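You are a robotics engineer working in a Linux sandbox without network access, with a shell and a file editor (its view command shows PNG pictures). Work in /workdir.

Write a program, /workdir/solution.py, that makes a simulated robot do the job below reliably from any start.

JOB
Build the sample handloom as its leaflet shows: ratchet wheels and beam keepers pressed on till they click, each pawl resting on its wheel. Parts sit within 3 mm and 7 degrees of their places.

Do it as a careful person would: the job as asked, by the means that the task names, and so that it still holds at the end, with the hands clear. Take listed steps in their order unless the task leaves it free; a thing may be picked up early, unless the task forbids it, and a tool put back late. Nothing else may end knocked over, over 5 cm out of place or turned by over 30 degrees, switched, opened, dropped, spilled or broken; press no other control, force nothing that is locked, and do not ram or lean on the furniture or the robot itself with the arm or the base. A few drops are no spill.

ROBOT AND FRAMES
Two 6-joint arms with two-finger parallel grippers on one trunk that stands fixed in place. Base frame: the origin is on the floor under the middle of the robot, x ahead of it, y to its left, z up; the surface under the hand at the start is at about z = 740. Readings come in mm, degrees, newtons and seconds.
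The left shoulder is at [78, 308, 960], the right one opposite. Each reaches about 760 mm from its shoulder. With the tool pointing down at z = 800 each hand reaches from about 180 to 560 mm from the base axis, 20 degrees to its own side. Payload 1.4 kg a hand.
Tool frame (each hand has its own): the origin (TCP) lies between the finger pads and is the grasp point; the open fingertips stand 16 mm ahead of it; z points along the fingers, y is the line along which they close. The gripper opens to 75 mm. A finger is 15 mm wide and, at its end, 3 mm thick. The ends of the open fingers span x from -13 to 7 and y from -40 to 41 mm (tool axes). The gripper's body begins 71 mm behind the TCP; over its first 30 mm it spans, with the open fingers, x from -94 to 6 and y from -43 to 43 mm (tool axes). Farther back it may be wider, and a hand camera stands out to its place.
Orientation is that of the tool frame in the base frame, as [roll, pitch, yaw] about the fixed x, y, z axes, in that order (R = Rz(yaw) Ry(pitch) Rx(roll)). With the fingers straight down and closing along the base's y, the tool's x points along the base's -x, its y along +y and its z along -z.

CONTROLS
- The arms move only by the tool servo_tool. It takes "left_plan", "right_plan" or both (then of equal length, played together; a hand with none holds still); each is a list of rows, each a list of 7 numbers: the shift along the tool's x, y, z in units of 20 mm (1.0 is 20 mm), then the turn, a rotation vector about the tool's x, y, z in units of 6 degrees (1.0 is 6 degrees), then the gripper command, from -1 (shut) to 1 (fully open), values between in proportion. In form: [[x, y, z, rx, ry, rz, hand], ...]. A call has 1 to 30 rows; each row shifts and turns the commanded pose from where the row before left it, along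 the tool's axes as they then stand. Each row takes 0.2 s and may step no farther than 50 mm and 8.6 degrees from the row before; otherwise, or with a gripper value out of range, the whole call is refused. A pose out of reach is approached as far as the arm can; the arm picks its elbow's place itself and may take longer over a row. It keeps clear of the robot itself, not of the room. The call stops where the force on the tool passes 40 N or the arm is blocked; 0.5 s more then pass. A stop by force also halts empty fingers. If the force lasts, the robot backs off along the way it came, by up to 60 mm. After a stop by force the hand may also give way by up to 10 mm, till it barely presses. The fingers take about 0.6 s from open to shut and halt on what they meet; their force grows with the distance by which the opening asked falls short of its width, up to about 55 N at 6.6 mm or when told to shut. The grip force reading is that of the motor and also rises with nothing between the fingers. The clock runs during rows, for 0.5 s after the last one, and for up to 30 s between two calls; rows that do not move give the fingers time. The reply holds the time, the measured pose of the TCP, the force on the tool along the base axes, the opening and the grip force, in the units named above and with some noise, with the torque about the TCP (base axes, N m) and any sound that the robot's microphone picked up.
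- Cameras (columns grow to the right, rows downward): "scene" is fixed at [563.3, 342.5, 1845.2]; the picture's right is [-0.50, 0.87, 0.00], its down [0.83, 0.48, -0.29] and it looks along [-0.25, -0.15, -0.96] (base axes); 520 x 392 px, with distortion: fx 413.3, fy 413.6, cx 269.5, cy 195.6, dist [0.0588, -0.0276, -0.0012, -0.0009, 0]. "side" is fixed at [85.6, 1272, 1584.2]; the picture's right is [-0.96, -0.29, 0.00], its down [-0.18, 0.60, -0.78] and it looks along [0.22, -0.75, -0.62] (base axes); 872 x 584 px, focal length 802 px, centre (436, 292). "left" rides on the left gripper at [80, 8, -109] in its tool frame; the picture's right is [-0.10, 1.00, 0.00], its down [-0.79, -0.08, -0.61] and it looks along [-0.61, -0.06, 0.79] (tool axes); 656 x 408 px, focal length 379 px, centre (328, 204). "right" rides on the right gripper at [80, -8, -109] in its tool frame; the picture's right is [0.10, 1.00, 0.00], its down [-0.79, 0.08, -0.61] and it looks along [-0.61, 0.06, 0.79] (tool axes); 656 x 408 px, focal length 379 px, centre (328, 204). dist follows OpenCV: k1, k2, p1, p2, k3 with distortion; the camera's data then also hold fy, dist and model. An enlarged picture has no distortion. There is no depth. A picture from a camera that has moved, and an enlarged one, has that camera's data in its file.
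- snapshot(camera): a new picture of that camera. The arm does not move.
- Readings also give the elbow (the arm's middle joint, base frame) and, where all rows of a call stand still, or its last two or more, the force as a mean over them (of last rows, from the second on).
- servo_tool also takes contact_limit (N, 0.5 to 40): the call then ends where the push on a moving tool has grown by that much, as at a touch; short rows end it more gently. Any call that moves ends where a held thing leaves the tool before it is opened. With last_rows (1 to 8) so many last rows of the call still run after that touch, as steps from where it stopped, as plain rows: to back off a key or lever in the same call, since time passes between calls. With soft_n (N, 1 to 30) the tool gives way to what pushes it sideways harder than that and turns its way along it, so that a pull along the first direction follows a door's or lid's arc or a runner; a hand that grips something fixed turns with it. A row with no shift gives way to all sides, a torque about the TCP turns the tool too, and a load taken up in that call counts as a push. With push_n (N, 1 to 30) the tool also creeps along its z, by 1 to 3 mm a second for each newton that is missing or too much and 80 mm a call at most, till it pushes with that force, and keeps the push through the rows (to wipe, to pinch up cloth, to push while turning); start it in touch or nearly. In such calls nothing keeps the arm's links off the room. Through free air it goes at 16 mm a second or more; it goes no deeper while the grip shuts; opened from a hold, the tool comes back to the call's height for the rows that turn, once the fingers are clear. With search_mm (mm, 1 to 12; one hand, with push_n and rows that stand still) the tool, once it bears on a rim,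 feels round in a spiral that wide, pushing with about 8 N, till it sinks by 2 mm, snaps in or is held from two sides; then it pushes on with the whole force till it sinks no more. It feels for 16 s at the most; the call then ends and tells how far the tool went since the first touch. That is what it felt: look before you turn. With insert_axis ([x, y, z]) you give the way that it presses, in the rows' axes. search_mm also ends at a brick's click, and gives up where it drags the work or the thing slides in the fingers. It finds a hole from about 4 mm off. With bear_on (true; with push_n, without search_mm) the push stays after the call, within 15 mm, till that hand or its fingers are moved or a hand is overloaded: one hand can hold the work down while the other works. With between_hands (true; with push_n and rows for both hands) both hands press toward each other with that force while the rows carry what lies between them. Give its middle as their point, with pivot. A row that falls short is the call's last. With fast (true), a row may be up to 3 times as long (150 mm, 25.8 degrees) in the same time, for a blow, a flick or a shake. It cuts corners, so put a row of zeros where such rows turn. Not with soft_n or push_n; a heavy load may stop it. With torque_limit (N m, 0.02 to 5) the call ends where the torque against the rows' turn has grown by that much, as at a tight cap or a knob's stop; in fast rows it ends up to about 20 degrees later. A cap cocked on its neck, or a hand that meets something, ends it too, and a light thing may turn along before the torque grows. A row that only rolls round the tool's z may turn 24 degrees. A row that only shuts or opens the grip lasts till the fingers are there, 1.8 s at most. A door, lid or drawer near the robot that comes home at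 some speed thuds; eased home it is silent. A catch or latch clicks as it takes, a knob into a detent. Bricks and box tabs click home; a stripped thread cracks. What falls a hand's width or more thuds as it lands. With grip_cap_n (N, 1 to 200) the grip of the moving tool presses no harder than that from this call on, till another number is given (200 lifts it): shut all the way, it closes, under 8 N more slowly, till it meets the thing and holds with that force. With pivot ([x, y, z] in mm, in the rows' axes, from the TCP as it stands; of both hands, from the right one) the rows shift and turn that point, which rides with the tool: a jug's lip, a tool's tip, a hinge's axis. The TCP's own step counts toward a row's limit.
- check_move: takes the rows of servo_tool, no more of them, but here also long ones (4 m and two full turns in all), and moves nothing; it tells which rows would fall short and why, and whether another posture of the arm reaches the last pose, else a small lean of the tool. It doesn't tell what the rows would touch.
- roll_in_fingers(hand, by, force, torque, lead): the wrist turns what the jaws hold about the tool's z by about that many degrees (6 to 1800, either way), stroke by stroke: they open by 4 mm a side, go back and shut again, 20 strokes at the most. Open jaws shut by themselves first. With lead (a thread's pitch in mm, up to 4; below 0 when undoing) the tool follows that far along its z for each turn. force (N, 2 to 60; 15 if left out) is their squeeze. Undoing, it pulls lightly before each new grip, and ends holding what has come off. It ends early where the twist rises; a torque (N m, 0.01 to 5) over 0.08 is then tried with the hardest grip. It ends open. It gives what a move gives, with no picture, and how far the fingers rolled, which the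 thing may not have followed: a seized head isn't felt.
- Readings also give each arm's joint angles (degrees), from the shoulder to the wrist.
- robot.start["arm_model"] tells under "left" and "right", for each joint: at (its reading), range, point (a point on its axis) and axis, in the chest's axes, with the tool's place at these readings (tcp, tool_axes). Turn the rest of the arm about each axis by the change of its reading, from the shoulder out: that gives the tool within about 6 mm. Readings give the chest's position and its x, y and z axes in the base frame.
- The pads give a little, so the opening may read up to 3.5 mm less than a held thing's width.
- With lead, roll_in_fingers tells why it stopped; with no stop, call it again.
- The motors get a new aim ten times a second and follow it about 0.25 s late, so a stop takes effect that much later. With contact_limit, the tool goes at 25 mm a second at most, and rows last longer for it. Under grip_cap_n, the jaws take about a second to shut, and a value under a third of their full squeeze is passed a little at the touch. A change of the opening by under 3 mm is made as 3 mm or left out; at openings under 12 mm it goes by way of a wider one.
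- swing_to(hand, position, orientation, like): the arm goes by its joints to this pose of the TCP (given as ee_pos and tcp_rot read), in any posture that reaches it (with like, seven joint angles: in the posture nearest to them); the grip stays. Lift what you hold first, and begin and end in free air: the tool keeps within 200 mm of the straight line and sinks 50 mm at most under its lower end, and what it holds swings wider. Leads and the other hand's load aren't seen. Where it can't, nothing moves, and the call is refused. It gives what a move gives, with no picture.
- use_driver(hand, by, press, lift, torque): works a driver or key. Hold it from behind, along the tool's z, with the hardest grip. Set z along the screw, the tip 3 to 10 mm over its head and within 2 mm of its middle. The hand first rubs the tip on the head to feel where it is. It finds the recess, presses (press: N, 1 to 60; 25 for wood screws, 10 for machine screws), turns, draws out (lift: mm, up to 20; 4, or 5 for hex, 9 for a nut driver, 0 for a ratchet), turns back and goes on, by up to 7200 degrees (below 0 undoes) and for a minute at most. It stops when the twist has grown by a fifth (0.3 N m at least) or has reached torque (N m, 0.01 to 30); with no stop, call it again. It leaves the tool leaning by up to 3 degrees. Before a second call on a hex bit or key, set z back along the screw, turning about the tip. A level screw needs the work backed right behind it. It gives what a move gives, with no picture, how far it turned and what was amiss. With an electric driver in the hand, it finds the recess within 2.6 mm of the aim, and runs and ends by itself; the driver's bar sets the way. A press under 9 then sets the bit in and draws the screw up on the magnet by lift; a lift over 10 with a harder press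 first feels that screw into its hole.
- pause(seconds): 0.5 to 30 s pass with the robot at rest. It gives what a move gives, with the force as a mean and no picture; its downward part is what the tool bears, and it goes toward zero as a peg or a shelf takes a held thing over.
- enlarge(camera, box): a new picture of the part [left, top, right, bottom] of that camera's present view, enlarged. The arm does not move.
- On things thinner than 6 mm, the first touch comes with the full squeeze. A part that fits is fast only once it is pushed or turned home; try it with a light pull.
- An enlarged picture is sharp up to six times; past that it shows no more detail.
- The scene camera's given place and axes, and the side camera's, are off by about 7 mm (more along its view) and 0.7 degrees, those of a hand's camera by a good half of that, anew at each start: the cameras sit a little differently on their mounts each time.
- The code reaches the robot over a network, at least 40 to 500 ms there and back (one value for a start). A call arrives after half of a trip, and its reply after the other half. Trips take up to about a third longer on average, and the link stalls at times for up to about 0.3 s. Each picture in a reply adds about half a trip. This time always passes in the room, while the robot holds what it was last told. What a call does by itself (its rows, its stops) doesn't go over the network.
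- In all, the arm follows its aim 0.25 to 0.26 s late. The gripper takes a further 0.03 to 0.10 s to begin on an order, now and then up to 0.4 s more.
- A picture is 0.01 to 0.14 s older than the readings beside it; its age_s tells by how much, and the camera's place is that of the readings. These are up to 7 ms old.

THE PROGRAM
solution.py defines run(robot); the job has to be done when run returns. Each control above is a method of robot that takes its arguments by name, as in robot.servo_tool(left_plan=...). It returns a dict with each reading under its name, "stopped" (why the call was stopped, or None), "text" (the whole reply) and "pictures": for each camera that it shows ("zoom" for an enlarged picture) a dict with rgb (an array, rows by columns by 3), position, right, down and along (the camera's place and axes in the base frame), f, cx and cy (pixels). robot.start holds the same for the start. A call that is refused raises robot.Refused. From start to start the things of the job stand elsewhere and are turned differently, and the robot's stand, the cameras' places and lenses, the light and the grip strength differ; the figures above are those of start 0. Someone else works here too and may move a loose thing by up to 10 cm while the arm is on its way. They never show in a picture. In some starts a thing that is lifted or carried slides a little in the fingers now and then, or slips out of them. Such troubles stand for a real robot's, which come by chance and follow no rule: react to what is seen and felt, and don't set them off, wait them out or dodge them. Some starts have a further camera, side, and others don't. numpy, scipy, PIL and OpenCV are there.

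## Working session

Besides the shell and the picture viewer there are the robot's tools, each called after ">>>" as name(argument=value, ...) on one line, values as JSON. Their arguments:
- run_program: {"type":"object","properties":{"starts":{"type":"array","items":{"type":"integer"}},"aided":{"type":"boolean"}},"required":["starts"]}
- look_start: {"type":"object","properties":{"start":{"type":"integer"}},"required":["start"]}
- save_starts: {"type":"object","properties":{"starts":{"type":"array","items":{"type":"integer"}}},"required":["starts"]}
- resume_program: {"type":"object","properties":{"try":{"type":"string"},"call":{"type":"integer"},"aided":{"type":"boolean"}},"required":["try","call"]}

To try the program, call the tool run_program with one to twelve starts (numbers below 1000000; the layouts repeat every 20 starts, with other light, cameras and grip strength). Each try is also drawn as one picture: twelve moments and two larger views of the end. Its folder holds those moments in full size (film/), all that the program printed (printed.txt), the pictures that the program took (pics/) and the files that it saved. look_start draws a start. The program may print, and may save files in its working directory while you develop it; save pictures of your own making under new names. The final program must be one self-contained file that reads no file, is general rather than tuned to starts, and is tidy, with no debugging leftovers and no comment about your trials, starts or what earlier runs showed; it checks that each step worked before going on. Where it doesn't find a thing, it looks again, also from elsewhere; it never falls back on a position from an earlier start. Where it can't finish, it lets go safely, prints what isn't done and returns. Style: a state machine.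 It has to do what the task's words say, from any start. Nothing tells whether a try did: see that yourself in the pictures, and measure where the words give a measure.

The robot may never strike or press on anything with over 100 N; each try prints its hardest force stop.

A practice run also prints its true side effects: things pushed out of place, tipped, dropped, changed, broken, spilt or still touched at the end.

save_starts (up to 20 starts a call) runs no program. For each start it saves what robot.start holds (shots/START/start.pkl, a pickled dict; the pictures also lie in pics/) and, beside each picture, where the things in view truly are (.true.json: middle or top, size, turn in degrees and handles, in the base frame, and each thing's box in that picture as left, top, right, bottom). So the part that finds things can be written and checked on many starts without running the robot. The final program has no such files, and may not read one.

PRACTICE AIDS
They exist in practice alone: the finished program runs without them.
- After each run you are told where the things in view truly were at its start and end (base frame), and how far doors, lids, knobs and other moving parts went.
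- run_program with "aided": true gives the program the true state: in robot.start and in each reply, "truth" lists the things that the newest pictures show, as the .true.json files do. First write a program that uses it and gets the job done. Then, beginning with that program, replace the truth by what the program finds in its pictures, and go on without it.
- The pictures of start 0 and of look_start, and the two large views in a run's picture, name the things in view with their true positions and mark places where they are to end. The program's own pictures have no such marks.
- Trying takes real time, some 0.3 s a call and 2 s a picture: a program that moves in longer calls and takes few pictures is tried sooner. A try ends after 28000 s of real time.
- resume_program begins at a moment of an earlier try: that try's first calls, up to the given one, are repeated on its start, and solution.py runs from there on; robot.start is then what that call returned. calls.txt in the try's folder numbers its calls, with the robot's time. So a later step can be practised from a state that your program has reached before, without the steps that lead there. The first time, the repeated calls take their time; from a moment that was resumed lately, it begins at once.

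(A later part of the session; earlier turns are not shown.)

```bash
cd /workdir; cat src/f_loom.py
```

```text
# ---------------------------------------------------------------- the loom

class Fitting:
    """How a kind of part goes home: along way in the base's frame, and for the last entry mm in a guide.

    For the last short mm there is no room for the fingers. nose is the point of the part that leads. It lands
    leaning by slant degrees, and aside mm from its middle, along each of the two directions across the way."""

    def __init__(self, entry, nose, slant, aside, way=-Z, short=0.0):
        self.entry, self.nose, self.way, self.short = entry, np.array(nose, float), way, short
        self.slant, self.aside = np.array(slant, float), np.array(aside, float)


FITTINGS = {
    'side': Fitting(14, ORIGIN, (0.8, 4), (3, 2.5)),
    'post': Fitting(14, ORIGIN, (3, 3), (2.5, 2.5)),
    'rail': Fitting(36, (0, 0, 18), (3, 1.5), (2, 2)),
    'beam': Fitting(41, ORIGIN, (0, 2), (0, 1.5)),
    'wheel': Fitting(17, ORIGIN, (0, 10), (0, 2.5), Y, 9),
    'keeper': Fitting(17, (0, 0, -17), (4, 4), (2, 1.5)),
    'pawl': Fitting(16, ORIGIN, (0, 10), (0, 2.5), Y, 9),
    'heddle': Fitting(76, ORIGIN, (3, 2), (2, 2)),
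    'shuttle': Fitting(8, (0, 0, -5), (5, 0), (2.5, 0)),
}


class Place:
    """Where a part belongs, in the base's frame."""

    def __init__(self, kind, T):
        self.kind, self.T, self.fitting = kind, T, FITTINGS[kind.split()[-1]]
        self.part, self.done = None, False


def leaflet_steps():
    upright = spun(X, 90)
    return [
        [Place('plain side', flat(0, 85, -14)), Place('pinned side', flat(0, -85, -14))],
        [Place('post', flat(0, 64, -14, 180)), Place('post', flat(0, -64, -14))]
        + mirrored(lambda s: Place('rail', flat(s * 128, 0, 30, 90))),
        [Place('cloth beam', flat(-85, 0, 40.6, 90)), Place('warp beam', flat(85, 0, 40.6, 90))],
        mirrored(lambda s: Place('wheel', pose((s * 85, -100, 40.6)) @ upright))
        + [Place('keeper', flat(s * 85, t * 85, 66)) for t in (-1, 1) for s in (-1, 1)],
        mirrored(lambda s: Place('pawl', flat(s * 42, -100, 74, 90 - 90 * s) @ upright))
        + [Place('heddle', flat(0, 0, 20.5, 90)), Place('shuttle', flat(-35, 0, 88, 90))]]


class Hold:
    """A family of grips: the fingertips at one of the tips, closing along across, and pointing along towards
    after a lean about across. They open by gap a side, and only a hold that fits is used to put a part in."""

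    def __init__(self, tips, across, towards, width, leans=range(-60, 61, 10), gap=7.0, fits=True, cost=0.0):
        self.width, self.gap, self.fits = width, gap, fits
        self.tools, self.costs = [], []
        for (rank, tip), lean, y in itertools.product(enumerate(tips), leans, (across, -across)):
            z = turn(across, lean) @ towards
            self.tools.append(pose(tip - TIP[2] * z, np.column_stack([np.cross(y, z), y, z])))
            self.costs.append(cost + 0.3 * rank + (lean / 70) ** 2)


class Kind:
    """The grips of a kind of part as tool poses in its frame, and the turns that leave it as it was."""

    def __init__(self, name, holds, alike):
        self.shape, self.alike = SHAPES[name], np.array(alike)
        rows = [(T, cost, h.width, h.gap, h.fits) for h in holds for T, cost in zip(h.tools, h.costs)]
        tools, costs, widths, gaps, fits = (np.array(column) for column in zip(*rows))
        alone = Obstacles([Thing(name, self.shape, pose())])
        free = alone.room(hand_pieces(tools, widths + 2 * gaps)) > 1.5
        self.tools = (self.alike[:, None] @ tools[free]).reshape(-1, 4, 4)
        self.costs, self.widths, self.gaps, self.fits = (np.tile(a[free], len(alike)) for a in (costs, widths, gaps, fits))
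        self.openings = self.widths + 2 * self.gaps


@functools.cache
def kind_of(name):
    same, half_turn = [pose()], [pose(), spun(Z, 180)]
    if name.endswith('side'):
        return Kind(name, [Hold([(0, 0, 77), (12, 0, 77), (-12, 0, 77)], Y, -Z, 12)], same)
    if name.endswith('beam'):
        tips = [(x, 0, -7) for x in (0, 20, -20, 40, -40)]
        return Kind(name, [Hold(tips, Y, -Z, 34 if name == 'cloth beam' else 40, range(-60, 61, 15), gap=5.0)],
                    [spun(X, a) for a in range(0, 360, 20)])
    if name == 'rail':
        return Kind(name, [Hold([(x, 0, 24) for x in (0, 25, -25)], Y, -Z, 10)], half_turn)
    if name == 'post':
        return Kind(name, [Hold([(0, 0, 88), (0, 0, 96)], X, -Z, 24),
                           Hold([(0, 0, 40)], X, -Z, 24, (-90, -70, 70, 90), fits=False)], same)
    if name == 'heddle':
        return Kind(name, [Hold([(x, 0, 72) for x in (0, 25, -25)], Y, -Z, 10)], half_turn)
    if name == 'shuttle':
        return Kind(name, [Hold([(x, 0, -4) for x in (0, 20, -20, 40, -40)], Y, -Z, 27, gap=5.0)],
                    half_turn + [T @ spun(X, 180) for T in half_turn])
    if name == 'keeper':
        wide = range(-90, 91, 15)
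        return Kind(name, [Hold([(0, 0, 2.5), (0, 0, 5), (8, 0, 4), (11, 0, 4)], Y, -Z, 15, wide, gap=5.0),
                           Hold([(0, 0, 2.5), (0, 0, 5), (0, 3, 6), (0, -3, 6)], X, -Z, 30, wide, gap=4.0, cost=0.3),
                           Hold([(0, y, -10) for y in (3, -3)], X, -Z, 12, (-120, -90, 90, 120), gap=5.0, fits=False)], half_turn)
    if name == 'wheel':
        return Kind(name, [Hold([(0, 0, -4)], Y, -Z, 44, (-40, -20, 0, 20, 40), gap=5.0, fits=False),
                           Hold([(10, 0, 0)], Z, -X, 14, (0,), gap=4.0)],
                    [spun(Z, a) @ spun(X, b) for a in np.arange(0, 360, 22.5) for b in (0, 180)])
    return Kind(name, [Hold([(0, 0, -2.5)], Y, -Z, 18, (-40, -20, 0, 20, 40), gap=5.0, fits=False),
                       Hold([(44, 0, -2.5)], Y, -Z, 11, (-40, -20, 0, 20, 40), gap=5.0, fits=False, cost=0.5),
                       Hold([(26, -4, 0)], Z, -Y, 10, range(-45, 46, 15), gap=4.0)], [pose(), spun(X, 180)])


def rests_of(name):
    """The poses in which a part can lie on the level z = 0; in the first it is safe to put it down."""
    ups = {'post': (Z, X, -X, Y, -Y), 'keeper': (Z, -Z, (0, 1, 0.09), (0.88, 0, 0.47)), 'rail': (Z, Y), 'heddle': (Z, Y),
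           'plain side': (Z, Y, -Y), 'pinned side': (Z, -Y, (0, 0.97, 0.23)), 'pawl': (Z, (-0.08, 1, 0))}.get(name, [Z])
    turned = [Rotation.align_vectors([Z], [unit(up)])[0].as_matrix() for up in ups]
    return [pose(-(SHAPES[name].corners @ R[2]).min() * Z, R) for R in turned]


class Leg:
    """One hand's share in moving a part: its grip, the part's pose at the end, and what happens there."""

    PLACE, PASS, PUT_DOWN = 'place', 'pass', 'put down'

    def __init__(self, arm, tool, width, gap, fits, end=None, ending=None):
        self.arm, self.tool, self.width, self.gap, self.fits = arm, tool, width, gap, fits
        self.opening, self.end, self.ending = width + 2 * gap, end, ending

    def until(self, end, ending):
        return Leg(self.arm, self.tool, self.width, self.gap, self.fits, end, ending)


class Planner:
    """Finds the legs that take a part to its place: directly, from hand to hand, or by way of a put-down."""

    BACK, LIFT, STAND_OFF = 45.0, 45.0, 20.0
    PASSING, RESTING = 5.0, 7.0

    def __init__(self, arms, things, part, place, base):
        self.arms, self.part, self.kind = arms, part, kind_of(part.name)
        self.things = [t for t in things if t is not part]
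        way, short = base[:3, :3] @ place.fitting.way, place.fitting.short
        self.goals = base @ place.T @ self.kind.alike
        self.short, self.out = -way * short, -way * (place.fitting.entry + self.STAND_OFF - short)
        fits, count = self.kind.fits, len(self.kind.tools)
        self.last_costs = {arm: np.full(count, np.inf) for arm in arms}
        self.last_ends = {arm: np.zeros((count, 4, 4)) for arm in arms}
        for arm in arms:
            self.last_costs[arm][fits], self.last_ends[arm][fits] = self.placing(
                arm, self.kind.tools[fits], self.kind.openings[fits])

    def ease(self, arm, tools, openings, away, most=150):
        """What it costs to work at each of some tool poses, to come along the fingers and to leave by away."""
        qs = [arm.joints(T) for T in (tools, tools @ pose(-self.BACK * Z), shifted(tools, away))]
        cost = sum(strain(q) for q in qs) / 3 + 2.5 * (1 + tools[:, 2, 2])
        rows = np.argsort(cost)[:min(most, np.isfinite(cost).sum())]
        eased = np.full(len(cost), np.inf)
        if len(rows):
            room = Mover(arm, self.things, np.tile(openings[rows], 3)).room(np.vstack([q[rows] for q in qs]), 8.0)
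            eased[rows] = cost[rows] + cramped(room.reshape(3, -1).min(0))
        return eased

    def picking(self, arm, T, costs=0.0):
        """For each grip, the cost of picking the part up from the pose T, on top of the given costs."""
        costs, kind = costs + self.kind.costs, self.kind
        ks = np.isfinite(costs)
        costs[ks] += self.ease(arm, T @ kind.tools[ks], kind.openings[ks], self.LIFT * Z, 300)
        return costs

    def placing(self, arm, tools, openings):
        """For each of some grips: the cost of putting the part in with it, and the part's pose then."""
        every = (shifted(self.goals, self.short) @ tools[:, None]).reshape(-1, 4, 4)
        _, first, back = np.unique((every.reshape(-1, 16) @ np.sqrt(np.arange(16))).round(4), True, True)
        cost = self.ease(arm, every[first], np.repeat(openings, len(self.goals))[first], self.out)
        cost = cost[back].reshape(len(tools), -1)
        return cost.min(1), self.goals[cost.argmin(1)]

    def leg(self, arm, k):
        kind = self.kind
        return Leg(arm, kind.tools[k], kind.widths[k], kind.gaps[k], kind.fits[k], self.last_ends[arm][k], Leg.PLACE)

    def plan(self, held=None):
        """The cost and the legs, beginning with the leg held if the part is in a hand already."""
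        if held:
            cost, end = self.placing(held.arm, held.tool[None], np.array([held.opening]))
            firsts, plans = [(0.0, held)], [(cost[0] if held.fits else np.inf, [held.until(end[0], Leg.PLACE)])]
        else:
            firsts, plans = [], []
            for arm in self.arms:
                costs = self.picking(arm, self.part.T)
                firsts += [(costs[k], self.leg(arm, k)) for k in np.argsort(costs)[:25] if np.isfinite(costs[k])]
                costs = costs + self.last_costs[arm]
                plans.append((costs.min(), [self.leg(arm, costs.argmin())]))
        for planning in (self.passing, self.resting):
            plans += planning(firsts, min(cost for cost, _ in plans))
        cost, legs = min(plans, key=lambda plan: plan[0])
        return cost, legs if np.isfinite(cost) else []

    def passing(self, firsts, limit):
        pairs, plans = [], []
        for cost, leg in firsts:
            taker = next(a for a in self.arms if a is not leg.arm)
            costs = cost + self.PASSING + self.kind.costs + self.last_costs[taker]
            ks = np.argsort(costs)[:min(200, (costs < limit).sum())]
            if len(ks):
                costs = costs[ks] + cramped(self.between_hands(leg, ks) - 1)
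                pairs += [(costs[i], leg, self.leg(taker, ks[i])) for i in np.argsort(costs)[:5]]
        for cost, giving, taking in sorted(pairs, key=lambda pair: pair[0])[:40]:
            if cost + 0.5 < limit:
                effort, end = self.meeting(giving, taking)
                plans.append((cost + effort, [giving.until(end, Leg.PASS), taking]))
                limit = min(limit, cost + effort)
        return plans

    def between_hands(self, leg, ks):
        """The room between the hand of a leg and hands with the grips ks, either of them open."""
        kind, rooms = self.kind, []
        for mine, theirs in ((leg.width, kind.openings), (leg.opening, kind.widths)):
            hand = [Thing('hand', shape, T[0]) for shape, T in hand_pieces(leg.tool[None], mine)]
            rooms.append(Obstacles(hand).room(hand_pieces(kind.tools[ks], theirs[ks]), 8.0))
        return np.minimum(*rooms)

    def meeting(self, giving, taking):
        """The cost of the best pose at which to pass the part on, and that pose."""
        poses = meeting_poses()
        qs = [[leg.arm.joints(poses @ leg.tool @ pose(-back * Z)) for back in (0, self.BACK)] for leg in (giving, taking)]
        cost = sum(strain(q) + (q[:, 3:] ** 2).sum(1) / 12000 for pair in qs for q in pair) / 2
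        for k in np.argsort(cost)[:min(8, np.isfinite(cost).sum())]:
            giver, taker = giving.arm.body(qs[0][0][k], giving.opening), taking.arm.pieces(qs[1][0][k], taking.opening)
            rooms = [Obstacles(giver).room(taker[4:]), Obstacles(giver[4:]).room(taker[:4]),
                     Mover(giving.arm, self.things, giving.opening, self.part, inv(giving.tool)).room([qs[0][0][k]]),
                     Mover(taking.arm, self.things, taking.opening).room([qs[1][0][k]])]
            if min(rooms) > 12:
                return cost[k], poses[k]
        return np.inf, None

    def spots(self, count=500):
        """Poses in which the part can be left on a tray or on the base."""
        rng, shape, rest = np.random.default_rng(0), self.kind.shape, rests_of(self.part.name)[0]
        floors = [t.T @ pose(rng.uniform(t.shape.low, t.shape.high) * (1, 1, 0) + FLOORS[t.name] * Z)
                  for t in self.things if t.name in FLOORS for _ in range(count)]
        spots = np.array([T @ spun(Z, rng.uniform(0, 360)) @ rest @ self.kind.alike[rng.integers(len(self.kind.alike))]
                          for T in floors])
        spots = spots[Obstacles(self.things).room([(shape, shifted(spots, 8 * Z))], 8.0) > 7.5]
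        under = apply(spots, shape.corners[np.argsort(shape.corners[:, 0])[::1 + len(shape.corners) // 16]])
        under[:, :, 2] = under[:, :, 2].min(1, keepdims=True) - 3
        borne = [t.shape.depth(apply(inv(t.T), under.reshape(-1, 3))) < 0 for t in self.things if t.name in FLOORS]
        return spots[np.any(borne, 0).reshape(len(spots), -1).all(1)]

    def resting(self, firsts, limit):
        if not firsts or limit < self.RESTING + 2:
            return []
        spots, plans = self.spots(), []

        def rough(arm, tools, costs):
            at = (spots[:, None] @ tools).reshape(-1, 4, 4)
            return (strain(arm.joints(at)) + 2.5 * (1 + at[:, 2, 2])).reshape(len(spots), -1).T + costs[:, None]
        lasts = {arm: np.argsort(costs + self.kind.costs)[:60] for arm, costs in self.last_costs.items()}
        putting = np.vstack([rough(leg.arm, leg.tool[None], np.array([cost])) for cost, leg in firsts])
        taking = np.vstack([rough(arm, self.kind.tools[ks], self.last_costs[arm][ks]) for arm, ks in lasts.items()])
        total = putting.min(0) + taking.min(0)
        for k in np.argsort(total)[:min(10, np.isfinite(total).sum())]:
            options = [firsts[i] for i in np.argsort(putting[:, k])[:3]]
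            costs = [cost + self.ease(leg.arm, (spots[k] @ leg.tool)[None], np.array([leg.opening]), self.LIFT * Z)[0]
                     for cost, leg in options]
            cost = min(costs) + min(self.picking(arm, spots[k], self.last_costs[arm]).min() for arm in self.arms)
            plans.append((cost + self.RESTING, [options[np.argmin(costs)][1].until(spots[k], Leg.PUT_DOWN)]))
        return plans


def cramped(room):
    """What it costs to work with so little room."""
    return np.where(room > 0.8, 4 / np.maximum(room, 0.8) - 0.5, np.inf)


@functools.cache
def meeting_poses(count=5000):
    poses = np.tile(np.eye(4), (count, 1, 1))
    poses[:, :3, :3] = Rotation.random(count, 0).as_matrix()
    poses[:, :3, 3] = np.random.default_rng(0).uniform((330, -90, 930), (470, 90, 1020), (count, 3))
    return poses
```

```bash
cd /workdir; cat src/g_world.py src/h_build.py
```

```text
# ---------------------------------------------------------------- what is where

class World:
    """The arms and the things as far as they are known, and the ways of looking at them."""

    def __init__(self, robot):
        self.robot = robot
        self.arms = [Arm(robot, name) for name in ('left', 'right')]
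        self.trunk = Thing('trunk', TRUNK, pose())
        self.things = [Thing('table', SHAPES['table'], flat(0, 0, TABLE)), self.trunk, Thing('shoulders', SHOULDERS, pose())]
        self.overhead = camera_pose(robot.start['pictures']['scene'])
        self.built = []

    def named(self, name):
        return [t for t in self.things if t.name == name]

    @property
    def base(self):
        return self.named('base')[0]

    @property
    def holders(self):
        return [t for t in self.things if t.name in FLOORS]

    def riders(self, holder):
        return [holder] + [t for t in self.things if t.holder is holder]

    def other(self, arm):
        return next(a for a in self.arms if a is not arm)

    def bodies(self):
        return [t for arm in self.arms for t in arm.body()]

    def mover(self, arm, opening=None):
        things = self.things + self.other(arm).body()
        return Mover(arm, things, max(arm.opening, arm.asked) if opening is None else opening, arm.load, arm.grip)

    def travel(self, arm, q):
        if not arm.play(self.mover(arm).rows(arm.aim, q)):
            raise Setback('the arm was stopped on its way')

    def reach(self, arm, tool):
        """Takes the tool from anywhere to a pose in free air."""
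        arm.local = np.eye(4)
        q = arm.joints(tool)
        if not np.isfinite(strain(q)):
            raise Setback('out of reach')
        self.travel(arm, q)

    def park(self, arm):
        arm.local = np.eye(4)
        if np.abs(arm.aim - arm.parked).max() > 1:
            self.travel(arm, arm.parked)

    def zoomed(self, camera, T, point=None, size=None):
        """A view from a camera at T: all of it, or the part that is size mm high round a point."""
        whole = View(self.robot.start['pictures'][camera], T)
        middle, extent = whole.size / 2, whole.size
        if point is not None:
            middle, depth = whole.project(point)
            extent = whole.size * np.clip(size * whole.f / depth / whole.size[1], 1 / 6, 1)
        corner = np.clip(middle - extent / 2, 0, whole.size - extent)
        reply = self.robot.enlarge(camera=camera, box=np.r_[corner, corner + extent].round().astype(int).tolist())
        return View(reply['pictures']['zoom'], T)

    def sliding(self, holder, shift, degrees):
        return Freedom(self.riders(holder), apply(holder.T, holder.shape.middle), (shift, shift, 0), (0, 0, degrees))

    def find_big(self, view, name, yaws):
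        """Looks all over the table for a tray, the base or the leaflet, and takes it in with what it holds."""
        group = [(SHAPES[name], pose())] + [(SHAPES[kind], T) for kind, T in PACKING.get(name, [])]
        known, level, options = self.things + self.bodies(), TABLE - SHAPES[name].low[2], []
        found = [T for _, T in hunt(view, group, known, (520, 250, level), (350, 750), 8, yaws, 24)]
        taken = [apply(t.T, t.shape.middle)[:2] for t in self.holders]
        for T in [T for T in found if all(np.linalg.norm(apply(T, group[0][0].middle)[:2] - p) > 200 for p in taken)][:4]:
            T = hunt(view, group, known, T[:3, 3], (60, 60), 4, heading(T) + np.arange(-8, 9, 2), 1)[0][1]
            holder = Thing(name, SHAPES[name], T)
            things = [holder] + [Thing(kind, SHAPES[kind], T @ local, holder) for kind, local in PACKING.get(name, [])]
            fit = Fit([view], things, known + things,
                      [Freedom(things, T[:3, 3], (8, 8, 0), (0, 0, 2)), Freedom(things, T[:3, 3], (0, 0, 6), (0.6, 0.6, 0))], 24)
            lying = flat(*holder.T[:2, 3], level, heading(holder.T)) @ inv(holder.T)
            for thing in things:
                thing.T = lying @ thing.T
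            if fit.support[holder] > 0.4:
                options.append((fit.score, things))
        if not options:
            raise Setback(f'the {name} is not to be seen')
        self.things += max(options, key=lambda option: option[0])[1]

    def survey(self):
        """Finds the big things in the picture from above, and that camera's true pose with them."""
        del self.things[3:]
        whole = self.zoomed('scene', self.overhead)
        for name, yaws in (('fittings tray', range(0, 360, 8)), ('base', range(0, 180, 8)),
                           ('frame tray', range(0, 360, 8)), ('leaflet', range(-48, 49, 8))):
            self.find_big(whole, name, yaws)
        views = [whole] + [self.zoomed('scene', self.overhead, apply(t.T, t.shape.middle), 380) for t in self.holders]
        big, middle = self.holders + self.named('leaflet'), self.base.T[:3, 3]
        freedoms = [Freedom(views + self.things[3:], middle, (12, 12, 0), (0, 0, 0.7)),
                    Freedom(views, middle, (0, 0, 10), (0.7, 0.7, 0))]
        Fit(views, big + [self.trunk], self.things + self.bodies(), freedoms + [self.sliding(t, 4, 1) for t in big], 64)
        self.overhead = whole.T

    def vantage(self, arm, point, bearing, slope, distance):
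        """The tool pose from which the hand's camera sees a point past the fingers; bearing is from the arm's foot."""
        x, y = point[:2] - arm.nominal[:2, 3]
        R = turn(Z, math.degrees(math.atan2(y, x)) + bearing) @ turn(Y, slope - 69) @ DOWN
        return pose(point - R @ (distance * turn(Y, -21) @ Z + arm.mount[:3, 3]), R)

    def calibrate(self, arm):
        """Finds where the camera sits on the hand by the fingers, and the arm's errors by the things."""
        tray = self.named('frame tray' if arm.side > 0 else 'fittings tray')[0]
        near, far = apply(tray.T, tray.shape.middle), self.base.T[:3, 3]
        shots = [(0.5, 0, 55), (0.0, 0, 75), (0.2, 75, 65), (0.2, -75, 65), (1.0, 0, 50), (0.4, 45, 45), (0.4, -45, 45),
                 (0.0, 0, 40)]
        fingers, nominal, pictures = arm.body()[:3], arm.mount, []
        for thing in fingers:
            thing.T = inv(arm.tool) @ thing.T
        for share, bearing, slope in shots:
            qs = arm.joints(np.array([self.vantage(arm, near + share * (far - near), bearing, slope, d) for d in (400, 450, 500)]))
            qs = qs[np.isfinite(strain(qs))]
            lower = arm.joints(shifted(arm.links(qs)[3], (20, 0, -45)))
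            qs = qs[self.mover(arm).room(np.where(np.isfinite(lower), lower, qs)) > 15] if len(qs) else qs
            if len(qs):
                self.travel(arm, qs[0])
                pictures.append(self.robot.snapshot(camera=arm.name)['pictures'][arm.name])
                views = [View(p, nominal) for p in pictures]
                Fit(views, fingers[:2], fingers, [Freedom(views, nominal[:3, 3], (1.9, 1.9, 4), 0.25, nominal[:3, :3])], 16)
                arm.mount = views[0].T
                view = View(pictures[-1], arm.tool @ arm.mount)
                riding = self.riding(arm, view)
                seen = self.holders + [t for t in self.things if t.name.endswith(('side', 'beam'))]
                fit = Fit([view], seen, self.things + riding.members[1:] + self.other(arm).body(), [riding], 100, 150)
                if fit.share(seen) > 0.5:
                    arm.learn(view.T, riding.basis @ fit.spread @ riding.basis.T)
        if len(arm.sightings) < 3:
            raise Setback(f'the {arm.name} camera does not show the things')

    @staticmethod
    def riding(arm, view):
        """The freedom of a hand's camera, with all that rides with it."""
        freedom = Freedom([view] + arm.body()[:3] + ([arm.load] if arm.load else []), arm.tool[:3, 3], 1, 1)
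        freedom.basis = arm.camera_doubt()
        return freedom

    def look(self, arm, parts=(), freedoms=(), starts=12):
        """Fits the trays, the loom, the hand's load and some more parts to a picture from the hand."""
        view = View(self.robot.snapshot(camera=arm.name)['pictures'][arm.name], arm.tool @ arm.mount)
        riding, tool = self.riding(arm, view), arm.tool
        freedoms = [riding, *freedoms] + [self.sliding(t, 1.5, 0.4) for t in self.holders]
        parts = list(dict.fromkeys([*parts, *self.holders, *self.built]))
        if arm.load:
            freedoms.append(Freedom([arm.load], tool[:3, 3], (1.5, 0.4, 1.5), (0.8, 3, 0.8), tool[:3, :3]))
            parts.append(arm.load)
        fit = Fit([view], parts, self.things + riding.members[1:4] + self.other(arm).body(), freedoms, starts, 160)
        arm.local = view.T @ inv(arm.camera(arm.q, arm.errors))
        if arm.load:
            arm.grip = inv(arm.tool) @ arm.load.T
        return fit
# ---------------------------------------------------------------- putting a part in

class Insertion:
    """Leads the part in an arm's hand to its seat. Places are told as two ways across, and the way left to go."""

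    def __init__(self, world, arm, fitting, seat):
        self.world, self.arm, self.fitting, self.seat = world, arm, fitting, seat
        self.signs = np.ones(2)

    @property
    def frame(self):
        base, way = self.world.base.T, self.fitting.way
        return pose(apply(base @ self.seat, self.fitting.nose), base[:3, :3] @ np.column_stack([X, np.cross(X, way), -way]))

    def tool(self, across, left, slant=0.0):
        """The tool's pose for the part at a place, leaning by a share of its slant."""
        u, v = np.radians(self.fitting.slant * self.signs * slant)
        part = self.frame @ pose((*across, left), rot((-v, u, 0))) @ inv(self.frame) @ self.world.base.T @ self.seat
        return part @ inv(self.arm.grip)

    def where(self, tool=None):
        part = (self.arm.tool if tool is None else tool) @ self.arm.grip
        return apply(inv(self.frame) @ part, self.fitting.nose)

    def hover(self):
        """Brings the part just over the rim, leaning and a little aside, as the camera sees it."""
        fitting, arm, mover = self.fitting, self.arm, self.world.mover(self.arm)
        mover.load, options = None, []
        for signs in itertools.product((-1, 1), (-1,) if fitting.short else (-1, 1)):
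            self.signs = np.array(signs)
            qs = arm.joints(np.array([self.tool((0, 0), fitting.entry + up, 1) for up in (-5, 10)]))
            if np.isfinite(strain(qs)).all():
                options.append(((strain(qs) + cramped(mover.room(qs, 8.0) + 3)).sum(), signs))
        if not options:
            raise Setback('there is no room to lean the part')
        self.signs = np.array(min(options)[1])
        for left in (12, 7):
            arm.settle(self.tool(-fitting.aside * self.signs, fitting.entry + left, 1))
            self.world.look(arm)
        arm.settle(self.tool(-fitting.aside * self.signs, fitting.entry + 7, 1))


# ---------------------------------------------------------------- the job

class Builder:
    """The state machine: each state does one thing, checks it, and returns the next state."""

    def __init__(self, robot):
        self.world = World(robot)
        self.steps = leaflet_steps()
        self.place, self.legs, self.insertion = None, [], None

    def run(self, state):
        while state:
            state = state()

    @property
    def part(self):
        return self.place.part

    def rise(self):
        for arm in self.world.arms:
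            arm.slide(shifted(arm.aimed, (0, 0, max(1090 - arm.aimed[2, 3], 5))), step=40)
            self.world.park(arm)
        return self.survey

    def survey(self):
        self.world.survey()
        return self.calibrate

    def calibrate(self):
        for arm in self.world.arms:
            self.world.calibrate(arm)
            self.world.park(arm)
        return self.lay_out

    def lay_out(self):
        base = self.world.base
        if base.T[:2, 1] @ (1, 0.6) < 0:
            base.T = base.T @ spun(Z, 180)
        return self.choose

    def choose(self):
        self.place = next((p for step in self.steps for p in step if not p.done), None)
        if not self.place:
            return None
        self.place.part = next(t for t in self.world.named(self.place.kind) if t not in self.world.built)
        return self.plan

    def plan(self):
        world = self.world
        held = next((leg for leg in self.legs if leg.arm.load), None)
        if held:
            held.tool = inv(held.arm.grip)
        _, self.legs = Planner(world.arms, world.things, self.part, self.place, world.base.T).plan(held)
        if not self.legs:
            raise Setback(f'no way to bring the {self.part.name} to its place')
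        if not held:
            return self.spot
        return {Leg.PLACE: self.carry, Leg.PASS: self.offer, Leg.PUT_DOWN: self.put_down}[self.legs[0].ending]

    def spot(self):
        """Brings the open hand before the part and looks where exactly that is."""
        world, leg, part = self.world, self.legs[0], self.part
        arm, offered = leg.arm, world.other(leg.arm).load
        if not offered:
            world.park(world.other(arm))
        before = leg.tool @ pose(-Planner.BACK * Z)
        arm.jaws(OPEN if world.mover(arm, OPEN).room([arm.joints(part.T @ before)])[0] > 5 else leg.opening)
        world.reach(arm, part.T @ before)
        for _ in range(3):
            middle = apply(part.T, part.shape.middle)
            play = Freedom([part], middle, 0.8, 1.5) if offered else Freedom([part], middle, (2.5, 2.5, 0.7), (1, 1, 3))
            fit = world.look(arm, [part], [play], 24)
            if fit.support[part] < 0.35:
                raise Setback(f'the {part.name} is not where it was')
            if apart(arm.tool, part.T @ before)[0] < 4:
                return self.grasp
            arm.settle(part.T @ before, 2.0)
        raise Setback(f'the hand does not get to the {part.name}')

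    def grasp(self):
        world, leg, part = self.world, self.legs[0], self.part
        arm, goal = leg.arm, part.T @ leg.tool
        arm.jaws(leg.opening)
        arm.settle(goal @ pose(-18 * Z), 1.5)
        arm.settle(goal)
        arm.jaws(0)
        if not -5 < arm.opening - leg.width < 2.5:
            raise Setback(f'the fingers missed the {part.name}')
        giver = world.other(arm)
        arm.load, arm.grip, part.holder = part, inv(leg.tool), None
        if giver.load:
            giver.let_go(self.giving.opening)
        else:
            arm.slide(shifted(arm.aimed, Planner.LIFT * Z), step=8.0)
        arm.carry()
        return self.weigh

    def weigh(self):
        """Looks how the part sits in the fingers."""
        self.world.look(self.legs[0].arm, starts=24)
        return self.plan

    def offer(self):
        leg = self.legs[0]
        self.world.reach(leg.arm, leg.end @ leg.tool)
        self.world.look(leg.arm)
        self.giving = self.legs.pop(0)
        return self.spot

    def put_down(self):
        world, leg, part = self.world, self.legs[0], self.part
        arm = leg.arm
        world.park(world.other(arm))
        world.reach(arm, shifted(leg.end, Planner.LIFT * Z) @ leg.tool)
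        world.look(arm)
        arm.settle(shifted(leg.end, 8 * Z) @ inv(arm.grip))
        arm.slide(shifted(arm.aimed, -14 * Z), step=3.0)
        arm.relax()
        arm.let_go(leg.opening)
        part.holder = min(world.holders, key=lambda t: t.shape.depth(apply(inv(t.T), [part.T[:3, 3]]))[0])
        return self.plan

    def carry(self):
        world, leg = self.world, self.legs[0]
        self.insertion = Insertion(world, leg.arm, self.place.fitting, inv(world.base.T) @ leg.end)
        world.park(world.other(leg.arm))
        world.reach(leg.arm, self.insertion.tool((0, 0), self.place.fitting.entry + Planner.STAND_OFF))
        world.look(leg.arm, starts=24)
        return self.aim

    def aim(self):
        self.insertion.hover()
        return self.insert

    def insert(self):
        return None


def run(robot):
    builder = Builder(robot)
    builder.run(builder.rise)
```

```bash
cd /workdir; for f in dev/debug.py dev/mk.py dev/envd.py dev/env.py dev/x1.py dev/t.py dev/fv.py dev/lg.sh dev/plan1.py; do echo "#### $f"; cat $f; done; ls runs runs/011_start10; cat runs/011_start10/log.txt
```

```text
#### dev/debug.py

# ================================================================ DEV ONLY
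import pickle, io, os, time, builtins, traceback, base64, zlib
np.set_printoptions(precision=1, suppress=True, linewidth=200)
_SH = dict(SHAPES); _SH.update(F0=FINGERS[0], F1=FINGERS[1], PALM=PALM, HAND=HAND, L0=LINKS[0], L1=LINKS[1], L2=LINKS[2], TRUNK=TRUNK, SHO=SHOULDERS)
_ID = {id(v): k for k, v in _SH.items()}
class D: n = 0; robot = None; t0 = time.time(); k = 0; builder = None; clock = 0; live = False; pic = 0
def log(*a):
    if not D.live: return builtins.print(*a)
    with open('log.txt', 'a') as f: builtins.print(D.n, *a, file=f)
class _P(pickle.Pickler):
    def persistent_id(s, o):
        if id(o) in _ID: return 'S' + _ID[id(o)]
        if isinstance(o, Spy): return 'robot'
        if isinstance(o, type) and globals().get(o.__name__) is o: return 'C' + o.__name__
class _U(pickle.Unpickler):
    def persistent_load(s, k): return D.robot if k == 'robot' else _SH[k[1:]] if k[0] == 'S' else globals()[k[1:]]
def dumps(o):
    b = io.BytesIO(); _P(b, 2).dump(o); return zlib.compress(b.getvalue())
def loads(b): return _U(io.BytesIO(zlib.decompress(b))).load()
def _slim(r): return {k: v for k, v in r.items() if k not in ('pictures', 'arm_model', 'truth')}
class Spy:
    def __init__(s, r): s.r = r; s.start = r.start; s.Refused = r.Refused; s.truth = r.start.get('truth')
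    def __getattr__(s, name):
        f = getattr(s.r, name)
        def call(**kw):
            D.n += 1
            r = f(**kw)
            if r.get('truth'): s.truth = r['truth']
            if r.get('pictures'): D.pic = D.n; open('piclist.txt', 'a').write('%d\n' % D.n)
            D.clock = r.get('clock', D.clock)
            t = r.get('text', '')
            if r.get('stopped'): log('   STOPPED', r['stopped'])
            if 'sound' in t or 'click' in t or 'thud' in t: log('   HEARD', [l for l in t.split('\n') if 'sound' in l or 'click' in l or 'thud' in l], r.get('sound'))
            with open('calls.pk', 'ab') as o: pickle.dump((D.n, name, kw, _slim(r)), o)
            return r
        return call
_read = Arm.read
def _read2(s, r): _read(s, _slim(r))
Arm.read = _read2
def overlay(fit, view, gamma=.7):
    im = np.ascontiguousarray((255 * (view.rgb[:, :, ::-1] / 255) ** gamma).astype(np.uint8))
    for m in fit.marks:
        if m.view is view:
            for p, t in zip(m.pixels, m.trust): cv2.circle(im, tuple(int(round(c * 16)) for c in p), 14, (0, 255, 0) if t > .55 else (0, 0, 255), -1, cv2.LINE_AA, 4)
    return im
_fit = Fit.__init__
def _fit2(s, views, things, scene, freedoms, *a, **k):
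    before = {t: t.T for t in list(things) + list(views)}; t0 = time.time()
    _fit(s, views, things, scene, freedoms, *a, **k)
    def mv(t):
        p = apply(before[t], t.shape.middle) if isinstance(t, Thing) else before[t][:3, 3]
        d = untwist(t.T @ inv(before[t]), p); return '%s %.1f' % (d[:3], np.degrees(np.linalg.norm(d[3:])))
    D.k += 1
    log('   fit', D.k, 'sc %.0f' % s.score, 'cam', mv(views[0]), '|', ' | '.join('%s %.2f/%d %s' % (t.name, s.support[t], s.count[t], mv(t) if i < 2 or any(f.members == [t] for f in freedoms) else '') for i, t in enumerate([t for t in things if s.count[t] or any(f.members == [t] for f in freedoms)])), '%.1fs' % (time.time() - t0))
    if D.live:
        for i, v in enumerate(views[-1:]): cv2.imwrite('f%04d_%d.jpg' % (D.k, D.pic), overlay(s, v), [1, 80])
    D.fit = s
Fit.__init__ = _fit2
_play = Arm.play
def _play2(s, qs, **k):
    ok = _play(s, qs, **k)
    if D.live:
        with open('joints.pk', 'ab') as o: pickle.dump((D.n, s.name, np.array(qs), s.q, s.force, k), o)
    return ok
Arm.play = _play2
_look = World.look
def _look2(s, *a, **k):
    if D.live: open('look%04d.pk' % (D.n + 1), 'wb').write(dumps((s, a, k)))
    return _look(s, *a, **k)
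World.look = _look2
def _wrap(name):
    f = getattr(Builder, name)
    def state(s, *a, **k):
        if D.live:
            open('state%04d_%s.pk' % (D.n, name), 'wb').write(dumps((s, name, D.n, D.k)))
            log('==', name, getattr(getattr(s, 'place', None), 'kind', ''), 'clock %.0f real %.0f' % (D.clock, time.time() - D.t0))
            if STOP and STOP(s, name): raise KeyboardInterrupt
        try: return f(s, *a, **k)
        except Setback as e: log('   SETBACK', e); raise
    state.__name__ = name
    setattr(Builder, name, state)
import re as _re, inspect as _in
for _n in STATES: _wrap(_n)
def run(robot):
    D.robot = Spy(robot); D.live = True; D.t0 = time.time()
    try:
        if RESUME:
            b, name, D.n, D.k = loads(base64.b64decode(RESUME))
            D.robot.start = dict(robot.start, pictures={c: dict(p, rgb=np.zeros(p['rgb'], np.uint8)) for c, p in CAMS.items()})
        else:
            b, name = Builder(D.robot), 'rise'
        D.builder = b
        if EXPERIMENT: EXPERIMENT(b, name)
        else: b.run(getattr(b, name))
    except KeyboardInterrupt: log('stopped on purpose')
    except Exception: log(traceback.format_exc()); builtins.print(traceback.format_exc()[-600:])
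    log('END clock %.0f real %.0f' % (D.clock, time.time() - D.t0))
#### dev/mk.py
# mk.py [final] [resume=RUN:CALL] [stop=expr] [exp=file]
import sys,glob,re,base64,json,os,cv2
a=dict((x.split('=',1)+[1])[:2] for x in sys.argv[1:])
src='\n\n'.join(open(f).read().strip('\n')+'\n' for f in sorted(glob.glob('/workdir/src/*.py')))
if 'final' not in a:
    b=src[src.index('class Builder'):]
    states=sorted(set(re.findall(r'self\.(\w+)\b(?!\(|\.|\[)',' '.join(re.findall(r'return .*',b))))&set(re.findall(r'def (\w+)\(self\)',b))|{'rise'})
    head='\nSTATES=%r\nSTOP=%s\nEXPERIMENT=None\nRESUME=None\n'%(states,'lambda s,name:'+a['stop'] if 'stop' in a else None)
    if 'resume' in a:
        run,call=a['resume'].split(':'); d=glob.glob('/workdir/runs/%s*'%run)[0]
        f=sorted(glob.glob(d+'/state%04d_*.pk'%int(call.split('_')[0])),key=os.path.getmtime); f=[x for x in f if '_' not in call or x.endswith(call.split('_',1)[1]+'.pk')][0]
        start=d.split('start')[-1]; cams={}
        for c in('scene','left','right'):
            g=[x for x in sorted(glob.glob('/workdir/runs/*_start%s/pics/000_%s.json'%(start,c)))][0]
            j=json.load(open(g)); j['rgb']=cv2.imread(g[:-4]+'png').shape; cams[c]=j
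        head+='RESUME=%r\nCAMS=%r\n'%(base64.b64encode(open(f,'rb').read()),cams); print('resume',os.path.basename(d),os.path.basename(f))
    src+=head+open('/workdir/dev/debug.py').read()
    if 'exp' in a: src+='\n'+open(a['exp']).read()
compile(src,'s','exec'); open(a.get('out','/workdir/solution.py'),'w').write(src); print(len(src.split('\n')),'lines')
#### dev/envd.py
exec(open('/workdir/dev/env.py').read())
STATES=[];STOP=None
exec(compile(open('/workdir/dev/debug.py').read(),'debug','exec'))
def undist(p):
    Km=np.array([[p['f'],0,p['cx']-.5],[0,p.get('fy',p['f']),p['cy']-.5],[0,0,1]])
    q=dict(p); q['rgb']=cv2.undistort(p['rgb'],Km,np.array(p.get('dist',[0]*5)),None,K(p)); return q
def rundir(r): return glob.glob('/workdir/runs/%s*'%r)[0]
class Replay:
    "hands back the recorded pictures from call n on"
    def __init__(s,run,n=0):
        s.d=rundir(run); s.n=n; s.start={'pictures':{c:loadpic(None,s.d+'/pics/000_%s.png'%c) for c in('scene','left','right')}} if os.path.exists(s.d+'/pics/000_scene.png') else None
    def _next(s):
        ns=[int(x) for x in open(s.d+'/piclist.txt')]; fs=sorted([f for f in glob.glob(s.d+'/pics/*.png') if not os.path.basename(f).startswith('000_')],key=lambda f:int(os.path.basename(f).split('_')[0]))
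        i=[k for k,n in enumerate(ns) if n>s.n][0]; s.n=ns[i]; f=fs[i]
        return {'pictures':{f.split('_')[-1][:-4]:loadpic(None,f)}}
    def snapshot(s,**k): return s._next()
    def enlarge(s,**k): return s._next()
def state(run,n):
    D.robot=Replay(run,n); f=sorted(glob.glob(rundir(run)+'/state%04d_*.pk'%n),key=os.path.getmtime)[0]; return loads(open(f,'rb').read())[0]
def relook(run,n):
    D.robot=Replay(run,n-1); return loads(open(rundir(run)+'/look%04d.pk'%n,'rb').read())
def calls(run):
    out=[];f=open(rundir(run)+'/calls.pk','rb')
    try:
        while 1: out.append(pickle.load(f))
    except EOFError: return out
def stream(run,name):
    out=[];f=open(rundir(run)+'/'+name,'rb')
    try:
        while 1: out.append(pickle.load(f))
    except EOFError: return out
#### dev/env.py
import json,glob,pickle,sys,time,os
os.environ.setdefault('OPENBLAS_NUM_THREADS','1')
exec(open('/workdir/dev/meas.py').read())
for _f in sorted(glob.glob('/workdir/src/[b-y]_*.py')): exec(compile(open(_f).read(),_f,'exec'))
_s=open('/workdir/dev/pm.py').read(); exec(_s[_s.index('def draw'):_s.index('def layout')])
def kit(base,lt,rt):
    W=[Thing('base',SHAPES['base'],flat(base[0],base[1],762,base[2]))]
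    for n,p in(('frame tray',lt),('fittings tray',rt)):
        T=flat(p[0],p[1],740,p[2]); W.append(Thing(n,SHAPES[n],T)); W+=[Thing(k,SHAPES[k],T@P) for k,P in PACKING[n]]
    return W
def truth(s):
    seen={}
    for f in glob.glob(f'/workdir/shots/{s%20}/pics/*.true.json'):
        for t in json.load(open(f))['things']: seen[(t['name'],tuple(t['centre']))]=t
    return list(seen.values())
def true_kit(s):
    T=truth(s); g=lambda n:[t for t in T if t['name']==n][0]; f=lambda n,o=0:g(n)['centre'][:2]+[g(n)['yaw']+o]
    return kit(f('loom base'),f('plain loom side'),f('sample shuttle',90))
def read_pose(r,h): return pose(r[h+'_ee_pos'],Rotation.from_euler('xyz',r[h+'_tcp_rot'],degrees=True).as_matrix())
class FakeRobot:
    def __init__(s,n=0): s.start=pickle.load(open(f'/workdir/shots/{n}/start.pkl','rb'))
def hulls(view,things,im=None,col=(0,255,0),gamma=.6):
    if im is None: im=np.ascontiguousarray((255*(view.rgb[:,:,::-1]/255)**gamma).astype(np.uint8))
    for t in things:
        for s in t.shape.solids:
            u,d=view.project(apply(t.T,s.corners))
            if d.min()>20: cv2.polylines(im,[(cv2.convexHull(u.astype(np.float32))*4).astype(np.int32)],True,col,1,cv2.LINE_AA,2)
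    return im
#### dev/x1.py
def show(I,tag=''):
    a=I.arm; R=inv(I.frame)@a.tool@a.grip@inv(I.world.base.T@I.seat)@I.frame
    log(tag,'at',I.where(),'tilt',np.degrees(rotvec(R)),'aim',I.where(a.aimed),'F',a.force@I.frame[:3,:3])
def EXPERIMENT(b,name):
    I=b.insertion; a=I.arm; f=I.fitting; show(I,'start %s'%I.signs)
    p=-f.aside*I.signs
    for left in(f.entry+2,f.entry-2,f.entry-6):
        a.slide(I.tool(p,left,1),3); show(I,'down')
    for k in range(1,8):
        a.slide(I.tool(p+I.signs*(0,1.5*k),f.entry-6,1),1.5); show(I,'sweep v')
    p=p+I.signs*(0,6)
    for k in range(1,8):
        a.slide(I.tool(p+I.signs*(1.5*k,0),f.entry-8,1),1.5); show(I,'sweep u')
    for s in(.5,0):
        a.slide(I.tool(I.signs*3*s,f.entry-10,s),1.5); show(I,'straight')
    for left in(0,-4,-8):
        a.slide(I.tool((0,0),left,0),2); show(I,'home')
    b.world.look(a); show(I,'seen')
    a.relax(); show(I,'relaxed')
    a.let_go(26)
#### dev/t.py
exec(open('dev/envd.py').read())
np.set_printoptions(precision=2)
R=FakeRobot(10); a=Arm(R,'left'); aim=frames(a.q[None])[3,0]; prev=a.q; pa=a.q
for c in calls('010')+calls('011'):
    if c[1]=='servo_tool' and 'left_plan' in c[2]:
        for r in c[2]['left_plan']: aim=aim@pose(np.array(r[:3])*20,rot(np.radians(np.array(r[3:6])*6)))
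        a.read(c[3]); qa=angles(aim[None])[0]
        if c[0]>30: print(c[0],'%2d'%len(c[2]['left_plan']),'daim',(qa-pa),'dq',a.q-prev,'err',a.q-qa,'F',a.force.round(1))
        prev=a.q; pa=qa
print(a.q)
#### dev/fv.py
# fv.py RUN COLS WIDTH callnumbers... : fit overlays, hand pictures turned upright
import sys,glob,cv2,numpy as np,os
d=glob.glob('/workdir/runs/%s*'%sys.argv[1])[0]; cols,w=int(sys.argv[2]),int(sys.argv[3]); ims=[]
for n in sys.argv[4:]:
    f=sorted(glob.glob(d+'/f*_%s.jpg'%n))[-1]; im=cv2.imread(f)
    if im.shape[1]==656: im=im[::-1,::-1]
    im=cv2.resize(im,(w,w*im.shape[0]//im.shape[1]),interpolation=cv2.INTER_AREA if w<im.shape[1] else cv2.INTER_CUBIC); cv2.putText(im,n,(3,16),0,.6,(0,255,255),2); ims.append(im)
H=max(i.shape[0] for i in ims); ims=[np.pad(i,((0,H-i.shape[0]),(0,0),(0,0))) for i in ims]
while len(ims)%cols: ims.append(np.zeros_like(ims[0]))
cv2.imwrite('/workdir/v/a.png',np.vstack([np.hstack(ims[i:i+cols]) for i in range(0,len(ims),cols)]))
#### dev/lg.sh
#!/bin/bash
# lg.sh RUN FROMCALL [TOCALL] [width]
d=$(ls -d /workdir/runs/$1* | head -1); awk -v a=${2:-0} -v b=${3:-99999} '($1+0>=a && $1+0<=b) || $1!~/^[0-9]+$/' $d/log.txt | cut -c1-${4:-200}
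#### dev/plan1.py
exec(open('dev/env.py').read())
def world(s):
    R=FakeRobot(s); arms=[Arm(R,n) for n in('left','right')]; W=true_kit(s)
    W+=[Thing('table',SHAPES['table'],flat(0,0,740)),Thing('trunk',TRUNK,pose()),Thing('sh',SHOULDERS,pose()),Thing('leaflet',SHAPES['leaflet'],flat(W[0].T[0,3]+210,W[0].T[1,3],740))]
    return arms,W
if __name__=='__main__':
  for s in map(int,sys.argv[1:]):
    for flip in(0,180):
        arms,W=world(s); base=W[0].T@spun(Z,flip); out=[];t0=time.time(); used=[]
        for step in leaflet_steps():
            for pl in step:
                part=[t for t in W if t.name==pl.kind and t not in used][0]; used.append(part)
                c,legs=Planner(arms,W,part,pl,base).plan()
                out.append('%s %s%.0f'%(pl.kind[:3],''.join(l.arm.name[0].upper()+'_'*(l.ending=='put down') for l in legs),c))
                part.T=base@pl.T
        print(s,'%4d'%heading(base),'|'.join(out),'%.0fs'%(time.time()-t0),flush=True)
runs:
002_start1
003_start1
004_start1
005_start0
005_start10
005_start13
005_start4
006_start0
007_start0
008_start0
009_start0
009_start11
009_start8
010_start10
011_start10

runs/011_start10:
calls.pk
calls.txt
f0044_83.jpg
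film
film.png
log.txt
look0083.pk
pics
printed.txt
solution.py
60 start [-1 -1] at [ 3.3  2.1 21. ] tilt [ 4.  -0.8 -0.1] aim [ 3.   2.5 21. ] F [-1.3  1.4 -3.3]
61 down at [ 2.7  3.8 19.1] tilt [ 4.3 -0.9  0.1] aim [ 3.   2.5 16. ] F [-0.4  1.2 -1.5]
62 down at [ 2.9  4.1 15.5] tilt [ 4.6 -0.8 -0. ] aim [ 3.   2.5 12. ] F [-1.1 -0.6 -1.2]
63 down at [ 2.6  4.3 15. ] tilt [ 4.6 -0.8  0.2] aim [3.  2.5 8. ] F [ 0.  -1.2  1.4]
64 sweep v at [ 2.4  4.4 14.8] tilt [ 4.7 -0.7  0.2] aim [3. 1. 8.] F [1.  2.2 2.5]
65 sweep v at [ 2.6  4.4 14.7] tilt [ 4.9 -0.6  0.1] aim [ 3.  -0.5  8. ] F [0.1 1.4 0.9]
66 sweep v at [ 2.5  4.6 14.6] tilt [ 5.1 -0.6  0.1] aim [ 3. -2.  8.] F [1.1 1.8 2. ]
67 sweep v at [ 2.5  4.4 14.5] tilt [ 5.3 -0.5  0.1] aim [ 3.  -3.5  8. ] F [0.3 1.9 1.6]
68 sweep v at [ 2.   3.5 14.5] tilt [ 5.5 -0.6 -0.2] aim [ 3. -5.  8.] F [0.8 1.6 0.6]
69 sweep v at [ 1.9  2.8 14.3] tilt [ 5.8 -0.5 -0.3] aim [ 3.  -6.5  8. ] F [1.  2.1 1.3]
70 sweep v at [ 2.1  2.6 14.3] tilt [ 5.8 -0.5 -0.3] aim [ 3. -8.  8.] F [0.6 1.8 1. ]
71 sweep u at [ 1.5  2.6 13.8] tilt [ 5.6 -0.5 -0.2] aim [ 1.5 -3.5  6. ] F [ 1.1 -3.2  0. ]
72 sweep u at [ 1.4  3.  13.6] tilt [ 5.6 -0.5 -0.2] aim [ 0.  -3.5  6. ] F [ 1.8 -2.3 -0.2]
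73 sweep u at [-0.2  3.2 13.8] tilt [ 5.6 -0.5 -0.1] aim [-1.5 -3.5  6. ] F [ 2.1 -5.1  0.6]
74 sweep u at [-0.4  3.1 13.9] tilt [ 5.4 -0.6 -0.2] aim [-3.  -3.5  6. ] F [ 1.6 -6.7  1.7]
75 sweep u at [-0.5  3.3 15. ] tilt [ 5.4 -0.8 -0.2] aim [-4.5 -3.5  6. ] F [2.4 0.9 1.8]
76 sweep u at [-0.6  3.  15.1] tilt [ 5.4 -0.9 -0.3] aim [-6.  -3.5  6. ] F [ 2.7 -0.1  1.8]
77 sweep u at [-0.8  2.9 15.7] tilt [ 5.4 -1.3 -0.3] aim [-7.5 -3.5  6. ] F [ 2.5 -1.3  2.2]
78 straight at [ 0.7  3.7 14.8] tilt [ 3.7 -1.  -0. ] aim [-1.5 -1.5  4. ] F [ 1.1 -4.6  1.9]
79 straight at [ 1.3  3.8 13.2] tilt [ 1.2 -0.4  0. ] aim [0. 0. 4.] F [-0.3 -2.6  1.2]
80 home at [ 1.6  4.1 13. ] tilt [ 1.3 -0.4  0. ] aim [ 0.  0. -0.] F [-1.8  0.3  5.3]
81 home at [ 1.4  4.1 12.8] tilt [ 1.3 -0.4  0. ] aim [ 0.  0. -4.] F [-1.1  0.3  5.1]
82 home at [ 1.5  4.2 12.5] tilt [ 1.3 -0.4  0. ] aim [ 0.  0. -8.] F [-0.8 -0.2  8.9]
83    fit 44 sc 124 cam [0.4 0.7 1.1] 0.1 | fittings tray 0.89/95 [-0.5 -0.2  0. ] 0.1 | base 0.88/156 [ 0.2 -0.3  0. ] 0.0 | plain side 0.94/159 [0.6 0.8 1.1] 0.3 0.1s
83 seen at [ 0.2  4.6 13.6] tilt [ 1.3 -0.2  0.3] aim [-1.3  0.4 -6.9] F [-0.8 -0.2  8.9]
84 relaxed at [-0.8  4.4 16.2] tilt [ 1.3 -0.2  0.4] aim [ 0.2  4.6 13.6] F [ 0.7  1.5 -3.1]
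86 END clock 150 real 40
```

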